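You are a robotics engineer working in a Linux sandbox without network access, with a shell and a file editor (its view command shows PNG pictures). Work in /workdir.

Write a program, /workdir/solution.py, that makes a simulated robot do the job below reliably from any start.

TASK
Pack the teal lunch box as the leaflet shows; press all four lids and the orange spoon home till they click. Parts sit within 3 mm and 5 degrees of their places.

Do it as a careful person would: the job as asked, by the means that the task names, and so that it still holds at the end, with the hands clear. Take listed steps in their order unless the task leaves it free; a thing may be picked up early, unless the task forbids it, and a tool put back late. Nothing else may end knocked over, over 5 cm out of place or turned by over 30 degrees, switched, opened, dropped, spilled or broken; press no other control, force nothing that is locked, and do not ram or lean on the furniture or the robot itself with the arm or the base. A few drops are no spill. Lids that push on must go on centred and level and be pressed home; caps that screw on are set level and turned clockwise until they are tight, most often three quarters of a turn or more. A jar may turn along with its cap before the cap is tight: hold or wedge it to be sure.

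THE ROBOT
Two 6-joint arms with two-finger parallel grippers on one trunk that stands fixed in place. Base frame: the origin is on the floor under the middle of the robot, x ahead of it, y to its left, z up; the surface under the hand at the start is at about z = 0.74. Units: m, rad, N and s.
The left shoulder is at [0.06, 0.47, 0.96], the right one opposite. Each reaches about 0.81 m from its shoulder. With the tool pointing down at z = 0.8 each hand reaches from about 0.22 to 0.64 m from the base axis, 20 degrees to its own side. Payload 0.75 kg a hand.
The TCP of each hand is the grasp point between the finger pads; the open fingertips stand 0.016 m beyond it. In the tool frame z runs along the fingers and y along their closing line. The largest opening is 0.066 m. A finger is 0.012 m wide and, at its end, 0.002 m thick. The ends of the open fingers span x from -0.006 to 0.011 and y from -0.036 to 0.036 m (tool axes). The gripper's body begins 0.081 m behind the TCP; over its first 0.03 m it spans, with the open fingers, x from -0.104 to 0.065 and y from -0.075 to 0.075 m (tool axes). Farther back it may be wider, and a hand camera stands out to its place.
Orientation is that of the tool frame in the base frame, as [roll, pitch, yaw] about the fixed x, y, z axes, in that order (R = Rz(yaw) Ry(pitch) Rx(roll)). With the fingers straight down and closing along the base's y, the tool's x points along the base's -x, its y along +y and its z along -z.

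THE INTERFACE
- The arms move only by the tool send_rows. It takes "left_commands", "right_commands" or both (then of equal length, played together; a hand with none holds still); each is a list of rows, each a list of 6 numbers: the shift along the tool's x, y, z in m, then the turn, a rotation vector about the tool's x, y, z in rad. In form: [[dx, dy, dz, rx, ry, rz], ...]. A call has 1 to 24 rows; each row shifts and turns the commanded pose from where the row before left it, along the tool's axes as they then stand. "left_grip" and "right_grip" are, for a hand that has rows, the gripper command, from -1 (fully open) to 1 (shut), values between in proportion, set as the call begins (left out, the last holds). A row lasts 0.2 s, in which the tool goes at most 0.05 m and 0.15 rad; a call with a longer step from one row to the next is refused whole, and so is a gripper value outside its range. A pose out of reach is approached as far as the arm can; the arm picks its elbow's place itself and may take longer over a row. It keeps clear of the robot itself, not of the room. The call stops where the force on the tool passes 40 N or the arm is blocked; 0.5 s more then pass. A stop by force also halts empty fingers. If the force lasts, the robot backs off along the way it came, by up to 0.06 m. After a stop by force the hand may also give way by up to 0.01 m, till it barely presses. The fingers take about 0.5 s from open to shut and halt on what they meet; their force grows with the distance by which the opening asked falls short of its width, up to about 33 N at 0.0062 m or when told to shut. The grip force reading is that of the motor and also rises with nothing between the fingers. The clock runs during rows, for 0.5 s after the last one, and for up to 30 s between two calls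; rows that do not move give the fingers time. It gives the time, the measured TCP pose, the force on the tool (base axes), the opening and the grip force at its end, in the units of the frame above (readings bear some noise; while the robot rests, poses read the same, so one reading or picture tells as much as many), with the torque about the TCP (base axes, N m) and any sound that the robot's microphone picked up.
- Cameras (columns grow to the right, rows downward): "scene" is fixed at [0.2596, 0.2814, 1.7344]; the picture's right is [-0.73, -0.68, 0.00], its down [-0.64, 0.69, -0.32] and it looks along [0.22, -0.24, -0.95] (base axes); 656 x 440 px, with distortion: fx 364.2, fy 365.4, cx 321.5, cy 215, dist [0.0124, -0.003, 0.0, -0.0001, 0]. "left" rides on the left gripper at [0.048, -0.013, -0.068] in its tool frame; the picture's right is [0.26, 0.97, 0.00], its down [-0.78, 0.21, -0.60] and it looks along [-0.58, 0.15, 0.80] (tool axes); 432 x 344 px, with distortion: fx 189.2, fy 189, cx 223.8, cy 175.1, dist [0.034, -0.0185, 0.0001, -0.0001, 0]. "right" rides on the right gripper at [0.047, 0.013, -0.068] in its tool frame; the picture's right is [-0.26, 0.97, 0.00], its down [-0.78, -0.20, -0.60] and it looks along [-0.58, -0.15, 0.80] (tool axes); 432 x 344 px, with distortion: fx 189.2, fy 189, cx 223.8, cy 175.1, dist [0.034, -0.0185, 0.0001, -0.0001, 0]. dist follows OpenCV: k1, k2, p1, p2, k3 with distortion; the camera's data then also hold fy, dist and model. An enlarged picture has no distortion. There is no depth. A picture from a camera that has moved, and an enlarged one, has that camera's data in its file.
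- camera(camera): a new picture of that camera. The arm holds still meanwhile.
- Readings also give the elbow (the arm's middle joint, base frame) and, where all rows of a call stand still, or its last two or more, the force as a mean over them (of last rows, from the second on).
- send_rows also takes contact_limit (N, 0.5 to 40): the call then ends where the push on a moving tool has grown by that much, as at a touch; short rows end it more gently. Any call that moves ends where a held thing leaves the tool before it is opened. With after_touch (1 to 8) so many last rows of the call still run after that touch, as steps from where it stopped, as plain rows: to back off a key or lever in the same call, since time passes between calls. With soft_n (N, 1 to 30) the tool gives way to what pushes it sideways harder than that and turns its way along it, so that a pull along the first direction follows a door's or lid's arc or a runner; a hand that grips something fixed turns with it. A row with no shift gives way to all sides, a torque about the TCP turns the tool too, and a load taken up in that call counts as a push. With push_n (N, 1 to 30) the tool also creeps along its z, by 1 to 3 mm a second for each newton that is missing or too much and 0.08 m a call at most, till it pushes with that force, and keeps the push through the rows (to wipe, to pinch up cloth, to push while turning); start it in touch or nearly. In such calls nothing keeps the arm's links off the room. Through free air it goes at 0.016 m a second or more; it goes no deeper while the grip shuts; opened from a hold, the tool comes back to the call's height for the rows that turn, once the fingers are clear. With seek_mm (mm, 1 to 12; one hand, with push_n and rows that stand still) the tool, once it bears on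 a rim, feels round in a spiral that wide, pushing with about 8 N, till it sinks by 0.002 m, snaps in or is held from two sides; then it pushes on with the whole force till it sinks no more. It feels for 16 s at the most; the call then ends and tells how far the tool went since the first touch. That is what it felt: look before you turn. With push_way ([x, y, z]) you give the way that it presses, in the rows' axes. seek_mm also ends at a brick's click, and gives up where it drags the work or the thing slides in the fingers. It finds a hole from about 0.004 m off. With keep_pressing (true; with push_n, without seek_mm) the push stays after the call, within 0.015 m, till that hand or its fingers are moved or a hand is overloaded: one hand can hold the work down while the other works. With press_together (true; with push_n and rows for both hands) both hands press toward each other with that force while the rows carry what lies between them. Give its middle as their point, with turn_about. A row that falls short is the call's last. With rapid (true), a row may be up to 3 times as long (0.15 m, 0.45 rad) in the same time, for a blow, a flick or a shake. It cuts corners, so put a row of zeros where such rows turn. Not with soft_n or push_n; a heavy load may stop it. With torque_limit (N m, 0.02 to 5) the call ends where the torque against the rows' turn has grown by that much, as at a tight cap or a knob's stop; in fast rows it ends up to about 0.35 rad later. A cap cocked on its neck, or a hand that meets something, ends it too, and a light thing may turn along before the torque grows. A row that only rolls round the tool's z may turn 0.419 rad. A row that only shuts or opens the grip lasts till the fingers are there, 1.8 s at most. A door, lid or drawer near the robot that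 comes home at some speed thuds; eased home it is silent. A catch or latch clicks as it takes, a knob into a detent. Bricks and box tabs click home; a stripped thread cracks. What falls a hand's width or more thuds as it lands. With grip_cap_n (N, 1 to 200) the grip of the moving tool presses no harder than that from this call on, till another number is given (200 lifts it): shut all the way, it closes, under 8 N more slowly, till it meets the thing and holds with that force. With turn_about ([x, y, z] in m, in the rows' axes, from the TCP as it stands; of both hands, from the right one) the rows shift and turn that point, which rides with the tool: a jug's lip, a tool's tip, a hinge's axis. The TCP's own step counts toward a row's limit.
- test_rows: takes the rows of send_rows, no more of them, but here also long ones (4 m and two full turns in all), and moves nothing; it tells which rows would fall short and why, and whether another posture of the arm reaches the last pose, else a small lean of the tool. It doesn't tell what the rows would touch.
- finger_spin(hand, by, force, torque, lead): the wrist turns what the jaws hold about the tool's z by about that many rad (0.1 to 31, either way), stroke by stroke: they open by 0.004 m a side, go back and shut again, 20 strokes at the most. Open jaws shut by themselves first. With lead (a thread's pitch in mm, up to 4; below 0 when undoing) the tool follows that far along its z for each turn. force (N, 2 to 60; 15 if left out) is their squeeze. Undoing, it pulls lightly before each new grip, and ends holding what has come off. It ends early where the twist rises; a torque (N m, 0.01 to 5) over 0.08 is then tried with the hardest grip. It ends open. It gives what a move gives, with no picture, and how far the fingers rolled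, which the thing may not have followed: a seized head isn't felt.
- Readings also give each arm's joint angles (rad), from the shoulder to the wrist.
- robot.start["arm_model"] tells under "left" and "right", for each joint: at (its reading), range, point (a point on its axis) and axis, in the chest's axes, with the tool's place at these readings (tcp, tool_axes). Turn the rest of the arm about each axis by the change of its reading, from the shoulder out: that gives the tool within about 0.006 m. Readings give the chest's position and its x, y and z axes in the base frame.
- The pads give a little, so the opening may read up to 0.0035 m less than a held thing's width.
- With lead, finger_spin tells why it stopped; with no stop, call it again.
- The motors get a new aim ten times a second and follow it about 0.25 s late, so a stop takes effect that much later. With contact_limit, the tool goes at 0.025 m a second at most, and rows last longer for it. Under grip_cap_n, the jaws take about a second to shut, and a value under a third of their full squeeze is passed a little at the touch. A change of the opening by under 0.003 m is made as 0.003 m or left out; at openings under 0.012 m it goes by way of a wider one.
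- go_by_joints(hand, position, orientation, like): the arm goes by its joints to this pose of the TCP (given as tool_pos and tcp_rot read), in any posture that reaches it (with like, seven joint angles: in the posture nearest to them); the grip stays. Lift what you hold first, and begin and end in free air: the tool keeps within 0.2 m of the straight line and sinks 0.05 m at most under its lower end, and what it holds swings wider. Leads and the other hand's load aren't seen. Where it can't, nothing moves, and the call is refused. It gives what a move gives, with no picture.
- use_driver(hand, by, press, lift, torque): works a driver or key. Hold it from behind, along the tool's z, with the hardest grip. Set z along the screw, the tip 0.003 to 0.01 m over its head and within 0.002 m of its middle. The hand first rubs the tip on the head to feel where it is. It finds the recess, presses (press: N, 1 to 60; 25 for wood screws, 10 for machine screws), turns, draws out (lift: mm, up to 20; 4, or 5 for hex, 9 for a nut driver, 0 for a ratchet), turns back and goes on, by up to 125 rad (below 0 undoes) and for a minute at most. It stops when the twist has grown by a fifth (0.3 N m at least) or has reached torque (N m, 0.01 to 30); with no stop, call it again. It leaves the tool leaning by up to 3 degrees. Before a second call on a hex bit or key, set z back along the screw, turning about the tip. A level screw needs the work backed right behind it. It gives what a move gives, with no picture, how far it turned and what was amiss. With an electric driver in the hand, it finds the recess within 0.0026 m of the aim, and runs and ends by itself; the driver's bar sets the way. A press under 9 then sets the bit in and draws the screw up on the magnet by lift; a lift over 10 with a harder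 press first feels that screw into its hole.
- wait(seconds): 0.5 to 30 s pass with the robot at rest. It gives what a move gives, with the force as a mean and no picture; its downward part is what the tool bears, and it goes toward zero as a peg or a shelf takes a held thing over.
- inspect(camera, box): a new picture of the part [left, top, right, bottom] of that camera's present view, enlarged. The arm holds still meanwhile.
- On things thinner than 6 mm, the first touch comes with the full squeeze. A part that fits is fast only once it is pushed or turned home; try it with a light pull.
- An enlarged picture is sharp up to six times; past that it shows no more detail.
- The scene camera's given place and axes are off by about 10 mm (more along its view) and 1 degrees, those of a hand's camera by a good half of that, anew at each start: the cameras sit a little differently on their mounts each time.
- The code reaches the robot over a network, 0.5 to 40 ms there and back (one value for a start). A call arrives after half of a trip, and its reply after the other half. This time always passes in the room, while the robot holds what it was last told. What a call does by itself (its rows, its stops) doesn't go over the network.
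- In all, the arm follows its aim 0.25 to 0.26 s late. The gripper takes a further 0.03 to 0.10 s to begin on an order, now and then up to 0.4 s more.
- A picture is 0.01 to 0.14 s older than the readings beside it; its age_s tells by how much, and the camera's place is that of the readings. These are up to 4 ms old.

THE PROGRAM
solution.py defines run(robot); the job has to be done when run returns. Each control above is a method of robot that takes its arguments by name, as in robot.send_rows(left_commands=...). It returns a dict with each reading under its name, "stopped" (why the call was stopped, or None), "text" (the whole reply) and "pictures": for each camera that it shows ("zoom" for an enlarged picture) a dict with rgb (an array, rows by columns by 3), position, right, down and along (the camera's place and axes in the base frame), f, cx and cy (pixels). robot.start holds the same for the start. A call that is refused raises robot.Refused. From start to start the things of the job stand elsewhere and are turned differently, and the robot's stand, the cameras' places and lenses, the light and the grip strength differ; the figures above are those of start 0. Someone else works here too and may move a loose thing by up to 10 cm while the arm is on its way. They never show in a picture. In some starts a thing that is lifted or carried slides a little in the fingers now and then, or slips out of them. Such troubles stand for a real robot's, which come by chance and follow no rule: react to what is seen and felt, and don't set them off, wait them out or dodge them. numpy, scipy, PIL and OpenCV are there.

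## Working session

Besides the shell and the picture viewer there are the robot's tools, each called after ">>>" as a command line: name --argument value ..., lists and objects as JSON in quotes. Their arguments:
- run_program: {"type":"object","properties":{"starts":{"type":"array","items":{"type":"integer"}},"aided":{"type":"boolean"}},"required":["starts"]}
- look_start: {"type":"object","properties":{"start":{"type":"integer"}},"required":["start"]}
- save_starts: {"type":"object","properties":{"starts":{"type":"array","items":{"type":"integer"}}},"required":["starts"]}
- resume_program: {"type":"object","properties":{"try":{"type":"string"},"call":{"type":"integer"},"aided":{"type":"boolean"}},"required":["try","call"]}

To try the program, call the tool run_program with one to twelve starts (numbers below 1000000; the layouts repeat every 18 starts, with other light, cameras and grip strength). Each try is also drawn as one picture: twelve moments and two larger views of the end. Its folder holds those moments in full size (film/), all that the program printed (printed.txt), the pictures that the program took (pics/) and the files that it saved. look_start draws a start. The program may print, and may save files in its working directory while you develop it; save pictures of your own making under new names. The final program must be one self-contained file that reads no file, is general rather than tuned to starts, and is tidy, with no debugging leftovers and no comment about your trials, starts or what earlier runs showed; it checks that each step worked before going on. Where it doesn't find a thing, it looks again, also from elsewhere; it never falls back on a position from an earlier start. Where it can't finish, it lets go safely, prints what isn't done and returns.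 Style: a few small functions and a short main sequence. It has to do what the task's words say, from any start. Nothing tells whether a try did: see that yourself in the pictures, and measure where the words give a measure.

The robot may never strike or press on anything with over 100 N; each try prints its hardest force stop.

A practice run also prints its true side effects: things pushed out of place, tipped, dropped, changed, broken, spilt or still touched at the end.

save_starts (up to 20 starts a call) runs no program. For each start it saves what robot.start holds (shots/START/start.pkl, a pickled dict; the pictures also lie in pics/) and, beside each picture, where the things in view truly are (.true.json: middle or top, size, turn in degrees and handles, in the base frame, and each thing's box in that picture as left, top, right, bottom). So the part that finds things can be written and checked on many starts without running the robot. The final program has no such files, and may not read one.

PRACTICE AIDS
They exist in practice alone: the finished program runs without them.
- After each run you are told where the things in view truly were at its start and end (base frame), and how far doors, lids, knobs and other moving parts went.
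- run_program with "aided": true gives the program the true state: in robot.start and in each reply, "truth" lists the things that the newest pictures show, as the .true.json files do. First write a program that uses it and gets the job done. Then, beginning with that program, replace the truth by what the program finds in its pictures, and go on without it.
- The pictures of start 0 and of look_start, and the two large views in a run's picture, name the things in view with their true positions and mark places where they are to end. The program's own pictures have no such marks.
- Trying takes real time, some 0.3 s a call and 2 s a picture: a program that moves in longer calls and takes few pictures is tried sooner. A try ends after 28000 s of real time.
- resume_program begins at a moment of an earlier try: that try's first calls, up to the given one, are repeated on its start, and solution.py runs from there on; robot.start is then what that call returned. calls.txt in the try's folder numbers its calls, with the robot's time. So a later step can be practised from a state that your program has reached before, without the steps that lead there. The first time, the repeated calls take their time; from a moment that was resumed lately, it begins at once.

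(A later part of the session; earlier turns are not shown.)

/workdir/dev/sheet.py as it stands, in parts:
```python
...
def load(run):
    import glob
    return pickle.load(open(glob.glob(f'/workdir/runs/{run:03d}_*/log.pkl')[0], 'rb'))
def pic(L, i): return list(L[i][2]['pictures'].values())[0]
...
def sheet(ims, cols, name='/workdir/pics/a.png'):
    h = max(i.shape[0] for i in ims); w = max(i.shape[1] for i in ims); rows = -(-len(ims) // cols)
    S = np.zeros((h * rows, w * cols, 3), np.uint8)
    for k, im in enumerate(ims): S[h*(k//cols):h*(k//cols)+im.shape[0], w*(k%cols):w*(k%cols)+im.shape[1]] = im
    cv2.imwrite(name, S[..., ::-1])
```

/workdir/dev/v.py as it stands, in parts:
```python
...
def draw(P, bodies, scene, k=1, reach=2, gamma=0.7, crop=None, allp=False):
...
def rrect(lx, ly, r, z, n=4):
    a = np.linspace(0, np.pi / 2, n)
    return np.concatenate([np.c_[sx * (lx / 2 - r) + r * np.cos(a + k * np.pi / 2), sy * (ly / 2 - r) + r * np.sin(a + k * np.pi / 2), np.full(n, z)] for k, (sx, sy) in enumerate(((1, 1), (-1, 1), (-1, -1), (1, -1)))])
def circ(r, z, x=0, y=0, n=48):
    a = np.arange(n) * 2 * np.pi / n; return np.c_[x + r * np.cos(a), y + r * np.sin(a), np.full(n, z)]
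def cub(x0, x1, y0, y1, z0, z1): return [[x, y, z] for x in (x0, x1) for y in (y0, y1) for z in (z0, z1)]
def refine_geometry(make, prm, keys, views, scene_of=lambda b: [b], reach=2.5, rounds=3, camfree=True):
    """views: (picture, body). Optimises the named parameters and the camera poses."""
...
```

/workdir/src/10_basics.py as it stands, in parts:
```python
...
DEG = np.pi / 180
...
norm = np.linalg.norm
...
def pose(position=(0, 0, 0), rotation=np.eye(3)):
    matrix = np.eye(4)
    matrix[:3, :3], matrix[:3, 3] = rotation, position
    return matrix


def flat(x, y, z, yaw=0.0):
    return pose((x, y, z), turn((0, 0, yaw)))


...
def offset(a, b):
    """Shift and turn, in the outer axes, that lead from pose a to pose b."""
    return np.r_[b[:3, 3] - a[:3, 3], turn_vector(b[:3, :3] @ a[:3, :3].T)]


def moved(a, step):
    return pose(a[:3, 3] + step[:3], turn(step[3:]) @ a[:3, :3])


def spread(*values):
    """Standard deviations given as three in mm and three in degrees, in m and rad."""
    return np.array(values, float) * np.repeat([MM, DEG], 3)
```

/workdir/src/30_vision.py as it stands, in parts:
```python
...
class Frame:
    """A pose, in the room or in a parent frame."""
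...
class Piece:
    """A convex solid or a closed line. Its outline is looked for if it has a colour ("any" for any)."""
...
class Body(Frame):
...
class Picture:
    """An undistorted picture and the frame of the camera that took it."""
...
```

View /workdir/pics/a.png

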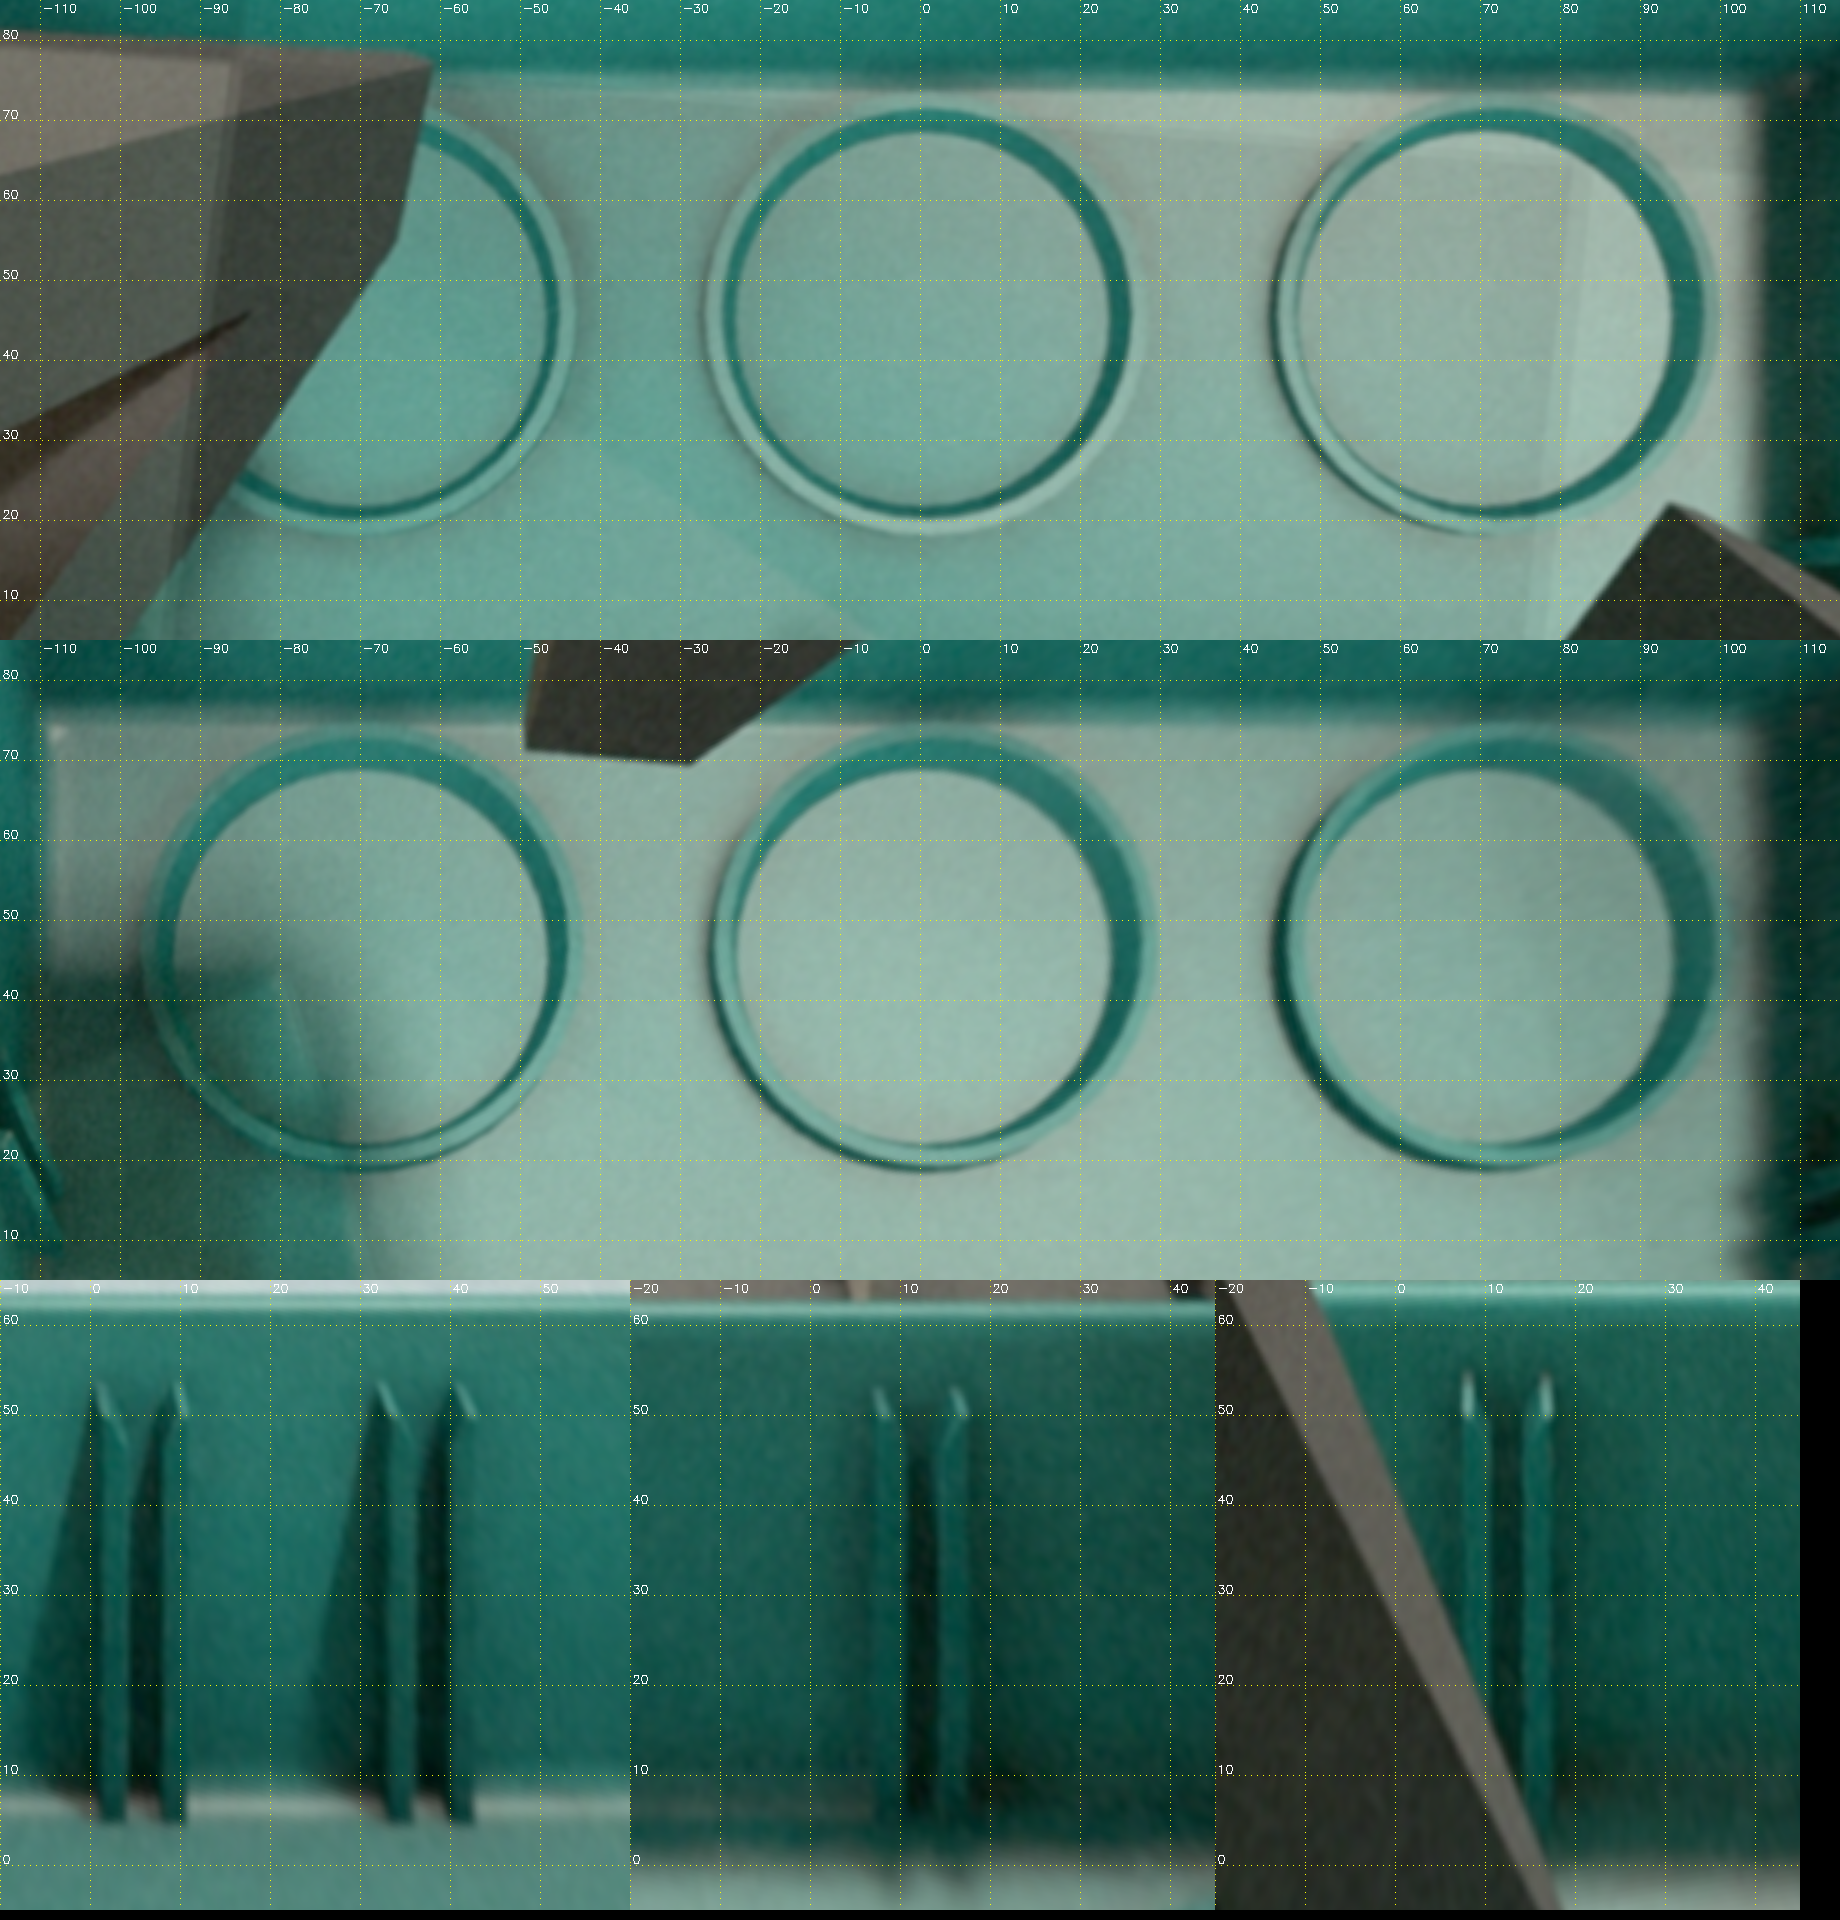

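```bash
cd /workdir
cat > src/20_arm.py <<'E'


# ---------------------------------------------------------------- moving an arm

def about_y(angle):
    c, s = np.cos(angle), np.sin(angle)
    return np.array([[c, 0, s], [0, 1, 0], [-s, 0, c]])


def about_z(angle):
    c, s = np.cos(angle), np.sin(angle)
    return np.array([[c, -s, 0], [s, c, 0], [0, 0, 1]])


def pointing(yaw, lean=0.0):
    """Fingers down, camera toward the robot at yaw 0; a positive lean tips the fingers toward the camera's side."""
    return about_z(yaw) @ about_y(np.pi + lean)


class Arm:
    """Kinematics of one arm, and moves that allow for the sag and friction of its joints. Poses are as read."""

    def __init__(self, robot, side):
        self.robot, self.side = robot, side
        self.sign = 1 if side == "right" else -1
        model = robot.start["arm_model"][side]
        shoulder, elbow, wrist = np.array(model["point"])[[1, 3, 5]]
        self.shoulder = shoulder + robot.start["chest position"]
        self.upper, self.fore, self.hand_length = norm(elbow - shoulder), norm(wrist - elbow), norm(model["tcp"] - wrist)
        self.bend = np.arctan2(norm((elbow - shoulder)[:2]), (elbow - shoulder)[2]) - model["at"][1]
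        self.limits = np.array(model["range"])[[0, 1, 3, 4, 5, 6]].T
        self.lag_middle = np.array([0, -12, 10, 0, -10, 0]) * 1e-3
        self.lag_half = np.array([8, 14, 11, 5, 3.5, 6]) * 1e-3
        self.note(robot.start)
        self.command = self.read.copy()

    def note(self, reply):
        self.reply = reply
        self.read = pose(reply[self.side + "_tool_pos"], Rotation.from_euler("xyz", reply[self.side + "_tcp_rot"]).as_matrix())
        self.q = self.solve(self.read)
        self.width = reply[self.side + "_grip_width"]

    def solve(self, tool):
        """Joint angles for a tool pose, with the arm stretched toward it if it is too far."""
        to_wrist = tool[:3, 3] - self.hand_length * tool[:3, 2] - self.shoulder
        heading, distance = np.arctan2(to_wrist[1], to_wrist[0]), norm(to_wrist)
        slope = np.arctan2(norm(to_wrist[:2]), to_wrist[2])
        upper, fore = (np.arccos(np.clip((a * a + distance ** 2 - b * b) / (2 * a * distance), -1, 1))
                       for a, b in ((self.upper, self.fore), (self.fore, self.upper)))
        m = (about_z(heading) @ about_y(slope + fore)).T @ tool[:3, :3]
        return np.array([self.sign * heading, slope - upper - self.bend, upper + fore + self.bend,
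                         self.sign * np.arctan2(m[1, 2], m[0, 2]), np.arccos(np.clip(m[2, 2], -1, 1)),
                         self.sign * np.arctan2(m[2, 1], -m[2, 0])])

    def forward(self, q):
        base = about_z(self.sign * q[0])
        fore = base @ about_y(q[1] + q[2])
        tool = fore @ about_z(self.sign * q[3]) @ about_y(q[4]) @ about_z(self.sign * q[5])
        upper = base @ about_y(q[1] + self.bend)
        return pose(self.shoulder + self.upper * upper[:, 2] + self.fore * fore[:, 2] + self.hand_length * tool[:, 2], tool)

    def slack(self, tool):
        """How far (rad) the joints stay from their ends and from a stretched arm at this pose."""
        q = self.solve(tool)
        return min((q - self.limits[0]).min(), (self.limits[1] - q).min(), (q[2] - self.bend - 0.12) / 2, q[4] - 0.15)

    def way(self, goal, speed):
        """Joint angles, row by row, that take the tool to goal on a straight line where the arm allows."""
        start, end = self.q, self.solve(goal)
        shift = goal[:3, 3] - self.read[:3, 3]
        count = int(max(1, np.ceil(norm(shift) / (0.2 * speed)), np.ceil(norm((end - start)[3:]) / 0.12)))
        way = []
        for share in np.arange(1, count + 1) / count:
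            q = start + share * (end - start)
            straight = pose(self.read[:3, 3] + share * shift, self.forward(q)[:3, :3])
            way.append(self.solve(straight) if self.slack(straight) > 0.03 else q)
        return way

    def send(self, commands, **options):
        """Sends the tool through these commanded poses."""
        rows, poses = [], []
        for target in commands:
            step = offset(self.command, target)
            parts = int(max(1, np.ceil(norm(step[:3]) / 0.048), np.ceil(norm(step[3:]) / 0.145)))
            for _ in range(parts):
                axes = self.command[:3, :3]
                rows.append(np.r_[step[:3] @ axes, step[3:] @ axes].__truediv__(parts).tolist())
                self.command = moved(self.command, step / parts)
        for first in range(0, len(rows), 24):
            self.note(self.robot.send_rows(**{self.side + "_commands": rows[first:first + 24]}, **options))
            if self.reply["stopped"]:
                break
        return self.reply

    def go(self, goal, speed=0.2, rest=0, **options):
        before, lag, commands = self.q, self.solve(self.command) - self.q, []
        for q in self.way(goal, speed):
            moving = np.abs(q - before) > 4e-4
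            lag = np.where(moving, self.lag_middle + self.lag_half * np.sign(q - before), lag)
            commands.append(self.forward(np.clip(q + lag, self.limits[0] + 0.01, self.limits[1] - 0.01)))
            before = q
        return self.send(commands + commands[-1:] * rest, **options)
E
cat > dev/rec.py <<'E'

import pickle, time
np.set_printoptions(precision=2, suppress=True, linewidth=220)
LOG = open('log.txt', 'w')
def say(*a): print(*a, file=LOG, flush=True)
class Tap:
    """records every call"""
    def __init__(s, robot):
        s.r = robot; s.start = robot.start; s.Refused = robot.Refused; s.log = [('start', {}, dict(robot.start), None)]; s.tag = None; s.truth = robot.start.get('truth')
    def __getattr__(s, name):
        def f(**kw):
            r = getattr(s.r, name)(**kw); s.log.append((name, kw, r, s.tag)); s.truth = r.get('truth', s.truth); return r
        return f
    def save(s): pickle.dump(s.log, open('log.pkl', 'wb'))
def extra(r): return {k: v for k, v in r.items() if v is not None and k not in ('text', 'truth', 'pictures', 'chest position', 'chest axes') and not any(w in k for w in ('_tool_pos', '_tcp_rot', '_moment', '_joint an', '_elbow', 'allow'))}
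U = spread(1, 1, 1, 1, 1, 1)
E
cat > dev/e3.py <<'E'
def run(robot):
    R = Tap(robot)
    try: main(R)
    finally: R.save()
def main(R):
    l, r = Arm(R, 'left'), Arm(R, 'right')
    say(l.q, R.start['left_joint angles'], offset(l.forward(l.q), l.read) / U)
    def go(a, T, **k):
        assert a.slack(T) > 0.04, (a.slack(T), a.solve(T))
        q0 = a.q; a.go(T, **k); R.log[-1] = R.log[-1][:3] + (dict(side=a.side, cmd=a.command.copy(), goal=T, q0=q0),)
    def P(p, yaw, lean=0): return pose(p, pointing(yaw * DEG, lean * DEG))
    def shot(a, box=(0, 0, 432, 344)): R.inspect(camera=a.side, box=list(box))
    rng = np.random.default_rng(0)
    go(r, P((0.32, -0.33, 0.95), 0))
    for T in (P((0.44, 0.10, 0.88), -90, 5), P((0.47, 0.07, 0.89), -200, 30)):
        go(l, T, rest=1); shot(l); say('big', offset(T, l.read) / U)
        for i in range(24):
            G = moved(T, rng.normal(size=6) * spread(3, 3, 3, 1, 1, 1)) if i % 2 == 0 else G
            go(l, G, speed=0.05); shot(l); say(i, offset(G, l.read) / U, (l.solve(l.command) - l.q) * 1000)
    go(l, P((0.33, 0.10, 0.90), 0)); 
    # fingers over the bare table
    for g in (-1, -0.5, 0, 0.5, 0.9, -1):
        l.send([l.command] * 3, left_grip=g); shot(l); shot(l, (130, 80, 346, 252)); say('grip', g, l.width)
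    # contact
    go(l, P((0.33, 0.06, 0.80), 0)); l.send([l.command] * 2, left_grip=1); say(extra(l.reply))
    go(l, P((0.33, 0.06, 0.74), 0), speed=0.025, contact_limit=5); say('touch', l.read[:3, 3] * 1000, offset(l.command, l.read) / U, extra(l.reply))
    l.command = l.read.copy()
    l.send([l.command] * 2); say('still', l.read[:3, 3] * 1000, offset(l.command, l.read) / U, extra(l.reply))
    l.send([moved(l.command, np.array([0, 0, .02, 0, 0, 0]))]); say('up', l.read[:3, 3] * 1000, (l.solve(l.command) - l.q) * 1000, extra(l.reply))
    t = l.reply['time']; T = P((0.33, 0.06, 0.80), 0)
    l.note(R.go_by_joints(hand='left', position=T[:3, 3].tolist(), orientation=Rotation.from_matrix(T[:3, :3]).as_euler('xyz').tolist())); l.command = T
    say('joints', l.reply['time'] - t, (l.solve(l.command) - l.q) * 1000, extra(l.reply))
    go(l, P((0.33, 0.06, 0.765), 0), speed=0.05); say('near', l.read[:3, 3] * 1000)
    l.send([l.command] * 12, push_n=15); say('push', l.read[:3, 3] * 1000, offset(l.command, l.read) / U, extra(l.reply))
    l.send([l.command] * 2); say('still', l.read[:3, 3] * 1000, offset(l.command, l.read) / U, extra(l.reply))
    l.send([moved(l.command, np.array([0, 0, .04, 0, 0, 0]))]); say('up', l.read[:3, 3] * 1000, (l.solve(l.command) - l.q) * 1000, extra(l.reply))
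    t = l.reply['time']; T = P((0.36, 0.12, 0.90), -90, -30)
    l.note(R.go_by_joints(hand='left', position=T[:3, 3].tolist(), orientation=Rotation.from_matrix(T[:3, :3]).as_euler('xyz').tolist())); l.command = T
    say('joints', l.reply['time'] - t, (l.solve(l.command) - l.q) * 1000, extra(l.reply))
    l.send([l.command] * 2, left_grip=-1)
    go(l, P((0.36, 0.10, 0.90), -90, -50))
    for yaw in (0, 90, 180):
        go(r, P((0.36, -0.10, 0.86), yaw)); shot(l); shot(l, (150, 110, 294, 225)); shot(l, (110, 150, 326, 322))
    r.send([r.command] * 3, right_grip=1); shot(l); shot(l, (150, 110, 294, 225))
    go(r, P((0.36, -0.10, 0.86), 0)); shot(l); shot(l, (150, 110, 294, 225))
    go(r, P((0.33, -0.03, 0.90), 60))
    for g in (-1, -0.5, 0, 0.5, 0.9, -1):
        r.send([r.command] * 3, right_grip=g); shot(r); shot(r, (100, 80, 316, 252)); say('grip', g, r.width)
    go(r, P((0.32, -0.33, 0.95), 0))
    # leaflet and board
    go(l, P((0.45, 0.15, 0.97), -20, -20)); go(l, P((0.60, 0.10, 0.95), -10, -25)); shot(l)
    for i in range(3):
        for j in range(4): shot(l, (108 * j, 86 * i, 108 * j + 108, 86 * i + 86))
    for T in (P((0.50, 0.30, 0.86), 0, 0), P((0.52, 0.30, 0.88), -180, 20), P((0.36, 0.30, 0.87), -90, 10)):
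        go(l, moved(T, np.array([0, 0, .04, 0, 0, 0]))); go(l, T); shot(l)
        for i in range(2):
            for j in range(2): shot(l, (216 * j, 172 * i, 216 * j + 216, 172 * i + 172))
E
cat src/10_basics.py src/20_arm.py dev/rec.py dev/e3.py > solution.py
```

```text
(no output)
```

>>> run_program --starts '[12]' --aided true

```text
start 12: the program crashed; ended at 118 s after 174 calls; force stops 0; side effects: none; picture: runs/006_start12/film.png
truly, at the start (base frame, m): teal lunch box middle [0.475, 0.045, 0.769], turned -90.0 degrees; long divider middle [0.502, -0.233, 0.767], turned -87.0 degrees; short divider middle [0.555, -0.17, 0.767], turned -87.0 degrees; short divider middle [0.562, -0.289, 0.767], turned -87.0 degrees; green guacamole pot middle [0.576, 0.226, 0.764], turned 0.0 degrees; red salsa pot middle [0.577, 0.378, 0.764], turned 0.0 degrees; yellow queso pot middle [0.576, 0.302, 0.764], turned 0.0 degrees; foil burrito middle [0.424, 0.341, 0.762], turned -83.0 degrees; foil burrito middle [0.312, 0.321, 0.762], turned 120.0 degrees; blue ice pack middle [0.321, 0.236, 0.766], turned 0.0 degrees; mandarin middle [0.408, 0.235, 0.762], turned 0.0 degrees; green pot lid middle [0.492, 0.303, 0.749], turned 0.0 degrees; red pot lid middle [0.492, 0.227, 0.749], turned 0.0 degrees; yellow pot lid middle [0.493, 0.379, 0.749], turned 0.0 degrees; lunch box lid middle [0.339, -0.243, 0.757], turned -87.0 degrees; orange spoon middle [0.458, -0.236, 0.749], turned -87.0 degrees
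truly, at the end (base frame, m): teal lunch box middle [0.475, 0.045, 0.769], turned -90.0 degrees; long divider middle [0.502, -0.233, 0.767], turned -87.0 degrees; short divider middle [0.555, -0.17, 0.767], turned -87.0 degrees; short divider middle [0.562, -0.289, 0.767], turned -87.0 degrees; green guacamole pot middle [0.576, 0.226, 0.764], turned 0.0 degrees; red salsa pot middle [0.577, 0.378, 0.764], turned 0.0 degrees; yellow queso pot middle [0.576, 0.302, 0.764], turned 0.0 degrees; foil burrito middle [0.424, 0.341, 0.762], turned -83.0 degrees; foil burrito middle [0.312, 0.321, 0.762], turned 120.0 degrees; blue ice pack middle [0.321, 0.236, 0.766], turned 0.0 degrees; mandarin middle [0.408, 0.235, 0.762], turned 0.0 degrees; green pot lid middle [0.492, 0.303, 0.749], turned 0.0 degrees; red pot lid middle [0.492, 0.227, 0.749], turned 0.0 degrees; yellow pot lid middle [0.493, 0.379, 0.749], turned 0.0 degrees; lunch box lid middle [0.339, -0.243, 0.757], turned -87.0 degrees; orange spoon middle [0.458, -0.236, 0.749], turned -87.0 degrees
Traceback (most recent call last):
  File "solution.py", line 176, in run
    try: main(R)
         ~~~~^^^
  File "solution.py", line 224, in main
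    go(l, P((0.45, 0.15, 0.97), -20, -20)); go(l, P((0.60, 0.10, 0.95), -10, -25)); shot(l)
                                            ~~^^^^^^^^^^^^^^^^^^^^^^^^^^^^^^^^^^^^
  File "solution.py", line 182, in go
    assert a.slack(T) > 0.04, (a.slack(T), a.solve(T))
           ^^^^^^^^^^^^^^^^^
AssertionError: (np.float64(0.025229497734431852), array([ 0.66,  1.  ,  0.37, -0.2 ,  1.39,  0.48]))
```

```bash
cd /workdir; d=$(ls -d runs/* | tail -1); echo $d; cat $d/log.txt | cut -c1-420; cat $d/printed.txt | tail
```

```text
runs/006_start12
[ 0.88  0.15  1.3  -0.    1.72  0.88] [0.876, 0.147, 0.0, 1.299, 0.0, 1.719, 0.874] [ 0. -0.  0. -0. -0.  0.]
big [ 4.3  -0.7   0.3  -0.24 -0.61  0.19]
0 [ 0.12 -0.2  -2.12  0.28  0.16 -0.1 ] [  7.34 -33.64  27.59  -3.55 -10.88   7.05]
1 [ 0.92  0.1  -1.72 -0.18  0.16  0.19] [ -5.07 -29.93  22.59   0.84 -10.87   6.25]
2 [ 1.19  0.26 -2.49 -0.12  0.02  0.1 ] [ -5.44 -30.07  20.1    3.32  -7.14  -5.08]
3 [-0.61 -0.64 -0.99 -0.01  0.19 -0.06] [  7.24 -28.81   0.83  -7.48  -7.68   6.98]
4 [-1.22 -1.44 -1.76 -0.09  0.06 -0.11] [  5.1  -28.08  18.86  -6.77  -8.91   5.22]
5 [-0.22 -0.44 -0.66 -0.09 -0.06 -0.24] [ -8.83 -25.64  -3.87  -5.12  -2.01  -2.93]
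6 [ 1.57 -0.33 -1.41 -0.06 -0.33  0.19] [-7.54 -1.15  0.04 -1.65  0.07  1.95]
7 [-1.23 -1.43 -0.91 -0.18  0.35 -0.31] [  6.78 -28.84  23.41  -1.28  -7.65  -0.43]
8 [ 1.19  0.72 -1.97 -0.18  0.14 -0.06] [ -4.08 -28.66  19.35   1.31  -8.31  -0.47]
9 [-0.21 -1.18  0.63  0.11 -0.03  0.04] [  5.56 -29.24   7.03  -3.45 -12.36   2.88]
10 [ 0.03 -1.87 -0.72 -0.27 -0.31 -0.18] [ 5.35  1.8  -2.77 -4.32  2.56  5.8 ]
11 [ 0.83 -1.27 -0.02 -0.04  0.05  0.37] [ -7.96  -5.22  11.93   3.36 -12.86   0.1 ]
12 [-0.64 -2.01 -1.95 -0.17  0.04 -0.14] [  5.51 -30.47  22.86  -7.63  -9.2    6.  ]
13 [ 1.16  1.69 -1.95  0.11 -0.    0.32] [ -4.68 -27.56  17.09  -3.68  -2.66   3.17]
14 [0.66 0.26 0.11 0.1  0.06 0.19] [ -6.92  -1.19   5.16   5.35 -11.52  -8.04]
15 [-2.24 -2.04 -2.49 -0.3   0.22 -0.32] [  4.66 -26.24  13.2   -0.91  -4.32  -2.98]
16 [ 0.4  -0.35 -2.07 -0.01  0.2   0.17] [ -6.92 -32.28  25.52  -7.76 -14.17  -7.32]
17 [-2.4  -2.15 -2.37  0.11 -0.21 -0.54] [  0.47 -25.81  12.48  -0.93  -3.86  -5.33]
18 [-2.83 -2.79 -1.39  0.03 -0.05 -0.47] [  0.08 -26.76  17.6   -3.93  -2.08   5.74]
19 [-0.73 -0.39  0.61 -0.09  0.01  0.45] [ -8.9  -24.14  -2.22   3.35  -6.82  -2.66]
20 [ 0.51 -0.09  0.08 -0.03  0.16  0.08] [ -6.52  -1.29   5.36   2.52 -11.11  -5.27]
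21 [ 0.51 -0.99 -1.92  0.08 -0.24 -0.12] [  5.92 -30.56  22.85  -1.02  -8.92   5.09]
22 [ 1.55  0.14 -2.2  -0.28  0.14  0.26] [ -3.85 -30.97  22.77  -0.2   -8.61  -5.38]
23 [-1.75 -1.26 -1.7   0.07  0.03 -0.15] [  3.82 -26.9   16.81  -4.51  -2.63   4.22]
big [-1.9  -0.8  -0.6  -0.16  0.09 -0.39]
0 [ 0.79  0.85  0.53 -0.12 -0.08 -0.1 ] [ -5.17 -23.56  -4.07  -6.83  -9.07  10.42]
1 [-1.41 -0.85  0.63  0.02 -0.12 -0.13] [ 4.39  4.44 -3.68 -1.05 -6.03  2.35]
2 [-0.65  1.09 -0.77 -0.19  0.23  0.16] [ -6.12 -23.37  14.53  -0.16  -9.61  -5.93]
3 [-0.75 -1.71 -0.07  0.07  0.07 -0.36] [ 5.7  -0.35  3.47 -9.35 -8.81  1.6 ]
4 [-2.67 -2.09  0.56 -0.12  0.13 -0.4 ] [  3.29   4.65  -3.04 -10.32  -5.51  10.76]
5 [ 1.13  1.61 -0.34  0.11  0.05  0.43] [ -5.57   0.84   0.28  -2.71 -10.51   0.9 ]
6 [-0.14  1.48 -0.9  -0.21 -0.01  0.13] [ -5.77 -22.55  11.13   5.87  -4.56  -9.9 ]
7 [-2.74 -0.82 -0.7  -0.16  0.28 -0.24] [ 5.35  5.24 -7.96 -2.36 -2.65 -2.12]
8 [-0.88 -0.04 -0.28 -0.08  0.34  0.06] [ 5.66  2.3  -0.68 -3.38 -9.29 10.19]
9 [-0.48 -2.24  0.42 -0.38  0.2   0.03] [  4.3    0.07   5.1  -13.82 -13.87   8.14]
10 [-1.11 -1.88 -0.92 -0.23  0.07 -0.42] [  6.35 -27.19  19.58 -10.93  -6.42  12.57]
11 [ 0.59  0.72  0.88  0.07 -0.1   0.19] [ -7.48 -24.86  -0.24  -1.23  -9.42   2.17]
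12 [-1.65  0.64 -1.36  0.16  0.01 -0.32] [  6.65 -23.31  11.73   0.55  -1.34  -3.96]
13 [-0.45  1.44 -0.56 -0.21  0.33  0.21] [-5.    5.04 -6.83 -2.89 -3.98  7.93]
14 [-0.68  1.68 -0.56 -0.07  0.18 -0.09] [ -5.46   6.82 -10.64   0.31  -1.25  -1.37]
15 [-0.28 -1.22  1.14 -0.22  0.04  0.03] [ 6.96  2.27  2.43 -8.63 -7.81  6.21]
16 [-0.06  2.17  0.47 -0.    0.2   0.15] [ -4.62 -21.29  15.69   0.06 -14.52  -2.31]
17 [-1.56 -0.83  0.67 -0.33  0.02 -0.06] [ 6.05  6.3  -6.81 -7.66 -7.96  4.14]
18 [-2.63  0.22 -0.99  0.16  0.3  -0.32] [  5.93 -22.8   13.94 -10.87  -6.32  12.91]
19 [0.17 1.52 0.41 0.01 0.04 0.05] [-5.68  5.45 -5.26 -6.35 -5.63  7.98]
20 [ 0.42  0.83 -0.76 -0.04  0.28 -0.02] [-4.65  1.16 -0.74 -3.02 -6.8   1.73]
21 [-0.48 -2.17  1.94  0.03 -0.29 -0.28] [  3.71 -25.82   4.37  -0.92  -9.35   5.85]
22 [-1.4  -0.79 -0.32 -0.03 -0.11 -0.33] [  5.34 -23.93  15.49  -3.11  -7.82   6.54]
23 [-0.8   1.31 -1.02 -0.21  0.32  0.12] [-5.48  5.1  -8.7  -2.44 -1.87  8.17]
grip -1 0.0659
grip -0.5 0.05
grip 0 0.0331
grip 0.5 0.0158
grip 0.9 0.004
grip -1 0.0655
{'time': 65.2, 'left_force': [-0.9, 2.4, 0.5], 'left_mean force': [-1.59, 2.84, 0.82], 'left_grip_width': 0.0, 'left_grip_force': 24.0, 'right_force': [-0.4, 0.8, -0.4], 'right_mean force': [0.25, 0.1, 0.2], 'right_grip_width': 0.0659, 'right_grip_force': 0.0}
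touch [327.9  62.7 756. ] [-1.48 -4.   21.85  0.27 -0.18 -0.26] {'stopped': "stopped in row 12 (left hand): the force on the tool changed by as much as was asked; the commanded pose now lies on the row's line, as far along as the tool got", 'time': 68.3, 'left_force': [0.3, -1.2, 1.3], 'left_grip_width': 0.0, 'left_grip_force': 24.4, 'right_force': [0.7, 0.0, -0.3], 'right_grip_width': 0.0659, 'right_grip_force': 0.0
still [327.4  63.3 755.8] [-0.5   0.6  -0.2   0.06  0.11 -0.06] {'time': 69.2, 'left_force': [-0.4, -0.1, 0.1], 'left_mean force': [-0.65, 0.19, -0.27], 'left_grip_width': 0.0, 'left_grip_force': 24.2, 'right_force': [-0.3, 0.3, -0.8], 'right_mean force': [0.56, 0.06, 0.05], 'right_grip_width': 0.0659, 'right_grip_force': 0.1}
up [325.9  66.1 767.5] [  0.81 -16.29  -2.44  -1.17   0.16   0.45] {'time': 70.0, 'left_force': [0.0, -1.1, -2.2], 'left_grip_width': 0.0, 'left_grip_force': 24.4, 'right_force': [-0.2, 0.4, -0.2], 'right_grip_width': 0.0659, 'right_grip_force': 0.1}
joints 0.7000000000000028 [ -0.5  -32.89 -18.12  -3.35   7.83  -1.81] {'time': 70.7, 'left_force': [0.6, -1.3, -1.7], 'left_grip_width': 0.0, 'left_grip_force': 24.8, 'right_force': [-0.2, 0.2, -0.3], 'right_grip_width': 0.0659, 'right_grip_force': 0.0}
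near [328.1  64.  757.7]
push [328.3  63.9 755.7] [-4.05  5.56 -8.58  1.48  0.75  0.17] {'time': 74.6, 'left_force': [-6.3, 10.6, 16.1], 'left_mean force': [-6.28, 8.84, 15.21], 'left_grip_width': 0.0, 'left_grip_force': 24.3, 'right_force': [0.6, 0.0, -0.4], 'right_mean force': [0.04, 0.25, -0.03], 'right_grip_width': 0.0659, 'right_grip_force': 0.0}
still [328.3  63.9 755.7] [-4.05  5.56 -8.58  1.48  0.75  0.17] {'time': 75.5, 'left_force': [-6.5, 10.2, 16.6], 'left_mean force': [-7.09, 10.03, 17.32], 'left_grip_width': 0.0, 'left_grip_force': 24.2, 'right_force': [-0.2, -0.8, 0.5], 'right_mean force': [0.09, 0.04, -0.19], 'right_grip_width': 0.0659, 'right_grip_force': 0.0}
up [326.6  66.5 774.3] [ -1.62 -52.49 -17.08   2.91  25.77  -6.11] {'time': 76.2, 'left_force': [0.8, -1.1, -0.9], 'left_grip_width': 0.0, 'left_grip_force': 24.1, 'right_force': [0.3, -0.1, -0.2], 'right_grip_width': 0.0659, 'right_grip_force': 0.2}
joints 2.299999999999997 [ -3.94 -30.66   5.44   8.6   -9.03  -7.56] {'time': 78.5, 'left_force': [2.7, -2.6, -0.2], 'left_grip_width': 0.0, 'left_grip_force': 24.9, 'right_force': [0.6, 0.0, -0.1], 'right_grip_width': 0.0659, 'right_grip_force': 0.0}
grip -1 0.0659
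grip -0.5 0.05
grip 0 0.0331
grip 0.5 0.0158
grip 0.9 0.004
grip -1 0.0659
  File "solution.py", line 176, in run
    try: main(R)
         ~~~~^^^
  File "solution.py", line 224, in main
    go(l, P((0.45, 0.15, 0.97), -20, -20)); go(l, P((0.60, 0.10, 0.95), -10, -25)); shot(l)
                                            ~~^^^^^^^^^^^^^^^^^^^^^^^^^^^^^^^^^^^^
  File "solution.py", line 182, in go
    assert a.slack(T) > 0.04, (a.slack(T), a.solve(T))
           ^^^^^^^^^^^^^^^^^
AssertionError: (np.float64(0.025229497734431852), array([ 0.66,  1.  ,  0.37, -0.2 ,  1.39,  0.48]))
```

```bash
cd /workdir; cat > dev/g3.py <<'E'
from v import *
def box(g):
    L_,W,H,r,t=g['L'],g['W'],g['H'],g['r'],g['t']; b=g['b']; e=g['e']
    outer=np.vstack([rrect(L_-2*e,W-2*e,r-e,0),rrect(L_-.6*e,W-.6*e,r-.3*e,.3*e),rrect(L_,W,r,e),rrect(L_,W,r,H-b),rrect(L_-.6*b,W-.6*b,r-.3*b,H-.3*b),rrect(L_-2*b,W-2*b,r-b,H)])
    P=[Piece(outer,'teal',solid=False)]
    for s in (1,-1):
        P+=[Piece(cub(s*L_/2,s*(L_/2-t),-W/2+3,W/2-3,0,H)),Piece(cub(-L_/2+3,L_/2-3,s*W/2,s*(W/2-t),0,H))]
    for x in (-g['rx'],0,g['rx']):
        P+=[Piece(circ(g['r0'],g['fz'],x,g['ry']),'any',line=True),Piece(circ(g['r1'],g['rz'],x,g['ry']),'any',line=True)]
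    return P
g=dict(L=228,W=158,H=58,r=6,t=3,b=1.3,e=2,rx=70,ry=45,r0=23.5,r1=25.3,fz=3.5,rz=7.5)
if __name__=='__main__':
    L=load(5); C=pickle.load(open('dev/cams5.pkl','rb')); V=[]
    B=Body('box',box(g),flat(.475,.045,.74,-np.pi/2))
    for i in (5,16,27,38):
        cam=Frame(C[i]); Ps=[Picture(pic(L,i+1+k),cam) for k in range(9)]
        q=fit([(P,B) for P in Ps],{cam:spread(10,10,10,4,4,4)},[B],(12,8,5,5,5)); print(q[B],offset(C[i],cam.pose)/spread(1,1,1,1,1,1)); V+=[(P,B) for P in Ps]
    refine_geometry(box,g,['W','r','b','e','rx','ry','r0','r1','fz','rz'],V,reach=2,rounds=4)
    sheet([draw(V[k][0],[B],[B],1.5) for k in (10,13,14,19,22,23,28,31,32)],3)
    for k,i in enumerate((5,16,27,38)): C[i]=V[9*k][0].camera.pose
    pickle.dump(C,open('dev/cams5b.pkl','wb'))
E
time python3 dev/g3.py
```

```text
(np.float64(0.4581497797356828), np.int64(208)) [ 4.73  1.79 -0.26 -0.1   1.1  -0.22]
(np.float64(0.8106995884773662), np.int64(394)) [-0.3  -1.18 -0.72  0.55 -0.01 -0.03]
(np.float64(0.7292069632495164), np.int64(377)) [-2.19 -1.22  0.84  0.35 -0.85 -0.02]
(np.float64(0.7242798353909465), np.int64(352)) [ 0.17  2.09 -0.31 -0.48 -0.07 -0.18]
n 3872 med 0.14 {'W': 157.85, 'r': 5.62, 'b': 0.75, 'e': 26.6, 'rx': 70.03, 'ry': 44.98, 'r0': 23.28, 'r1': 25.07, 'fz': 4.28, 'rz': 8.12}
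n 3933 med 0.13 {'W': 157.86, 'r': 5.61, 'b': 0.69, 'e': 25.38, 'rx': 70.0, 'ry': 45.0, 'r0': 23.25, 'r1': 25.06, 'fz': 4.54, 'rz': 8.26}
n 3949 med 0.13 {'W': 157.87, 'r': 5.59, 'b': 0.74, 'e': 25.13, 'rx': 70.0, 'ry': 45.0, 'r0': 23.24, 'r1': 25.06, 'fz': 4.55, 'rz': 8.25}
n 3954 med 0.129 {'W': 157.87, 'r': 5.6, 'b': 0.74, 'e': 25.11, 'rx': 69.99, 'ry': 45.0, 'r0': 23.24, 'r1': 25.06, 'fz': 4.55, 'rz': 8.25}
real	0m4.375s
user	0m6.462s
sys	0m0.272s
```

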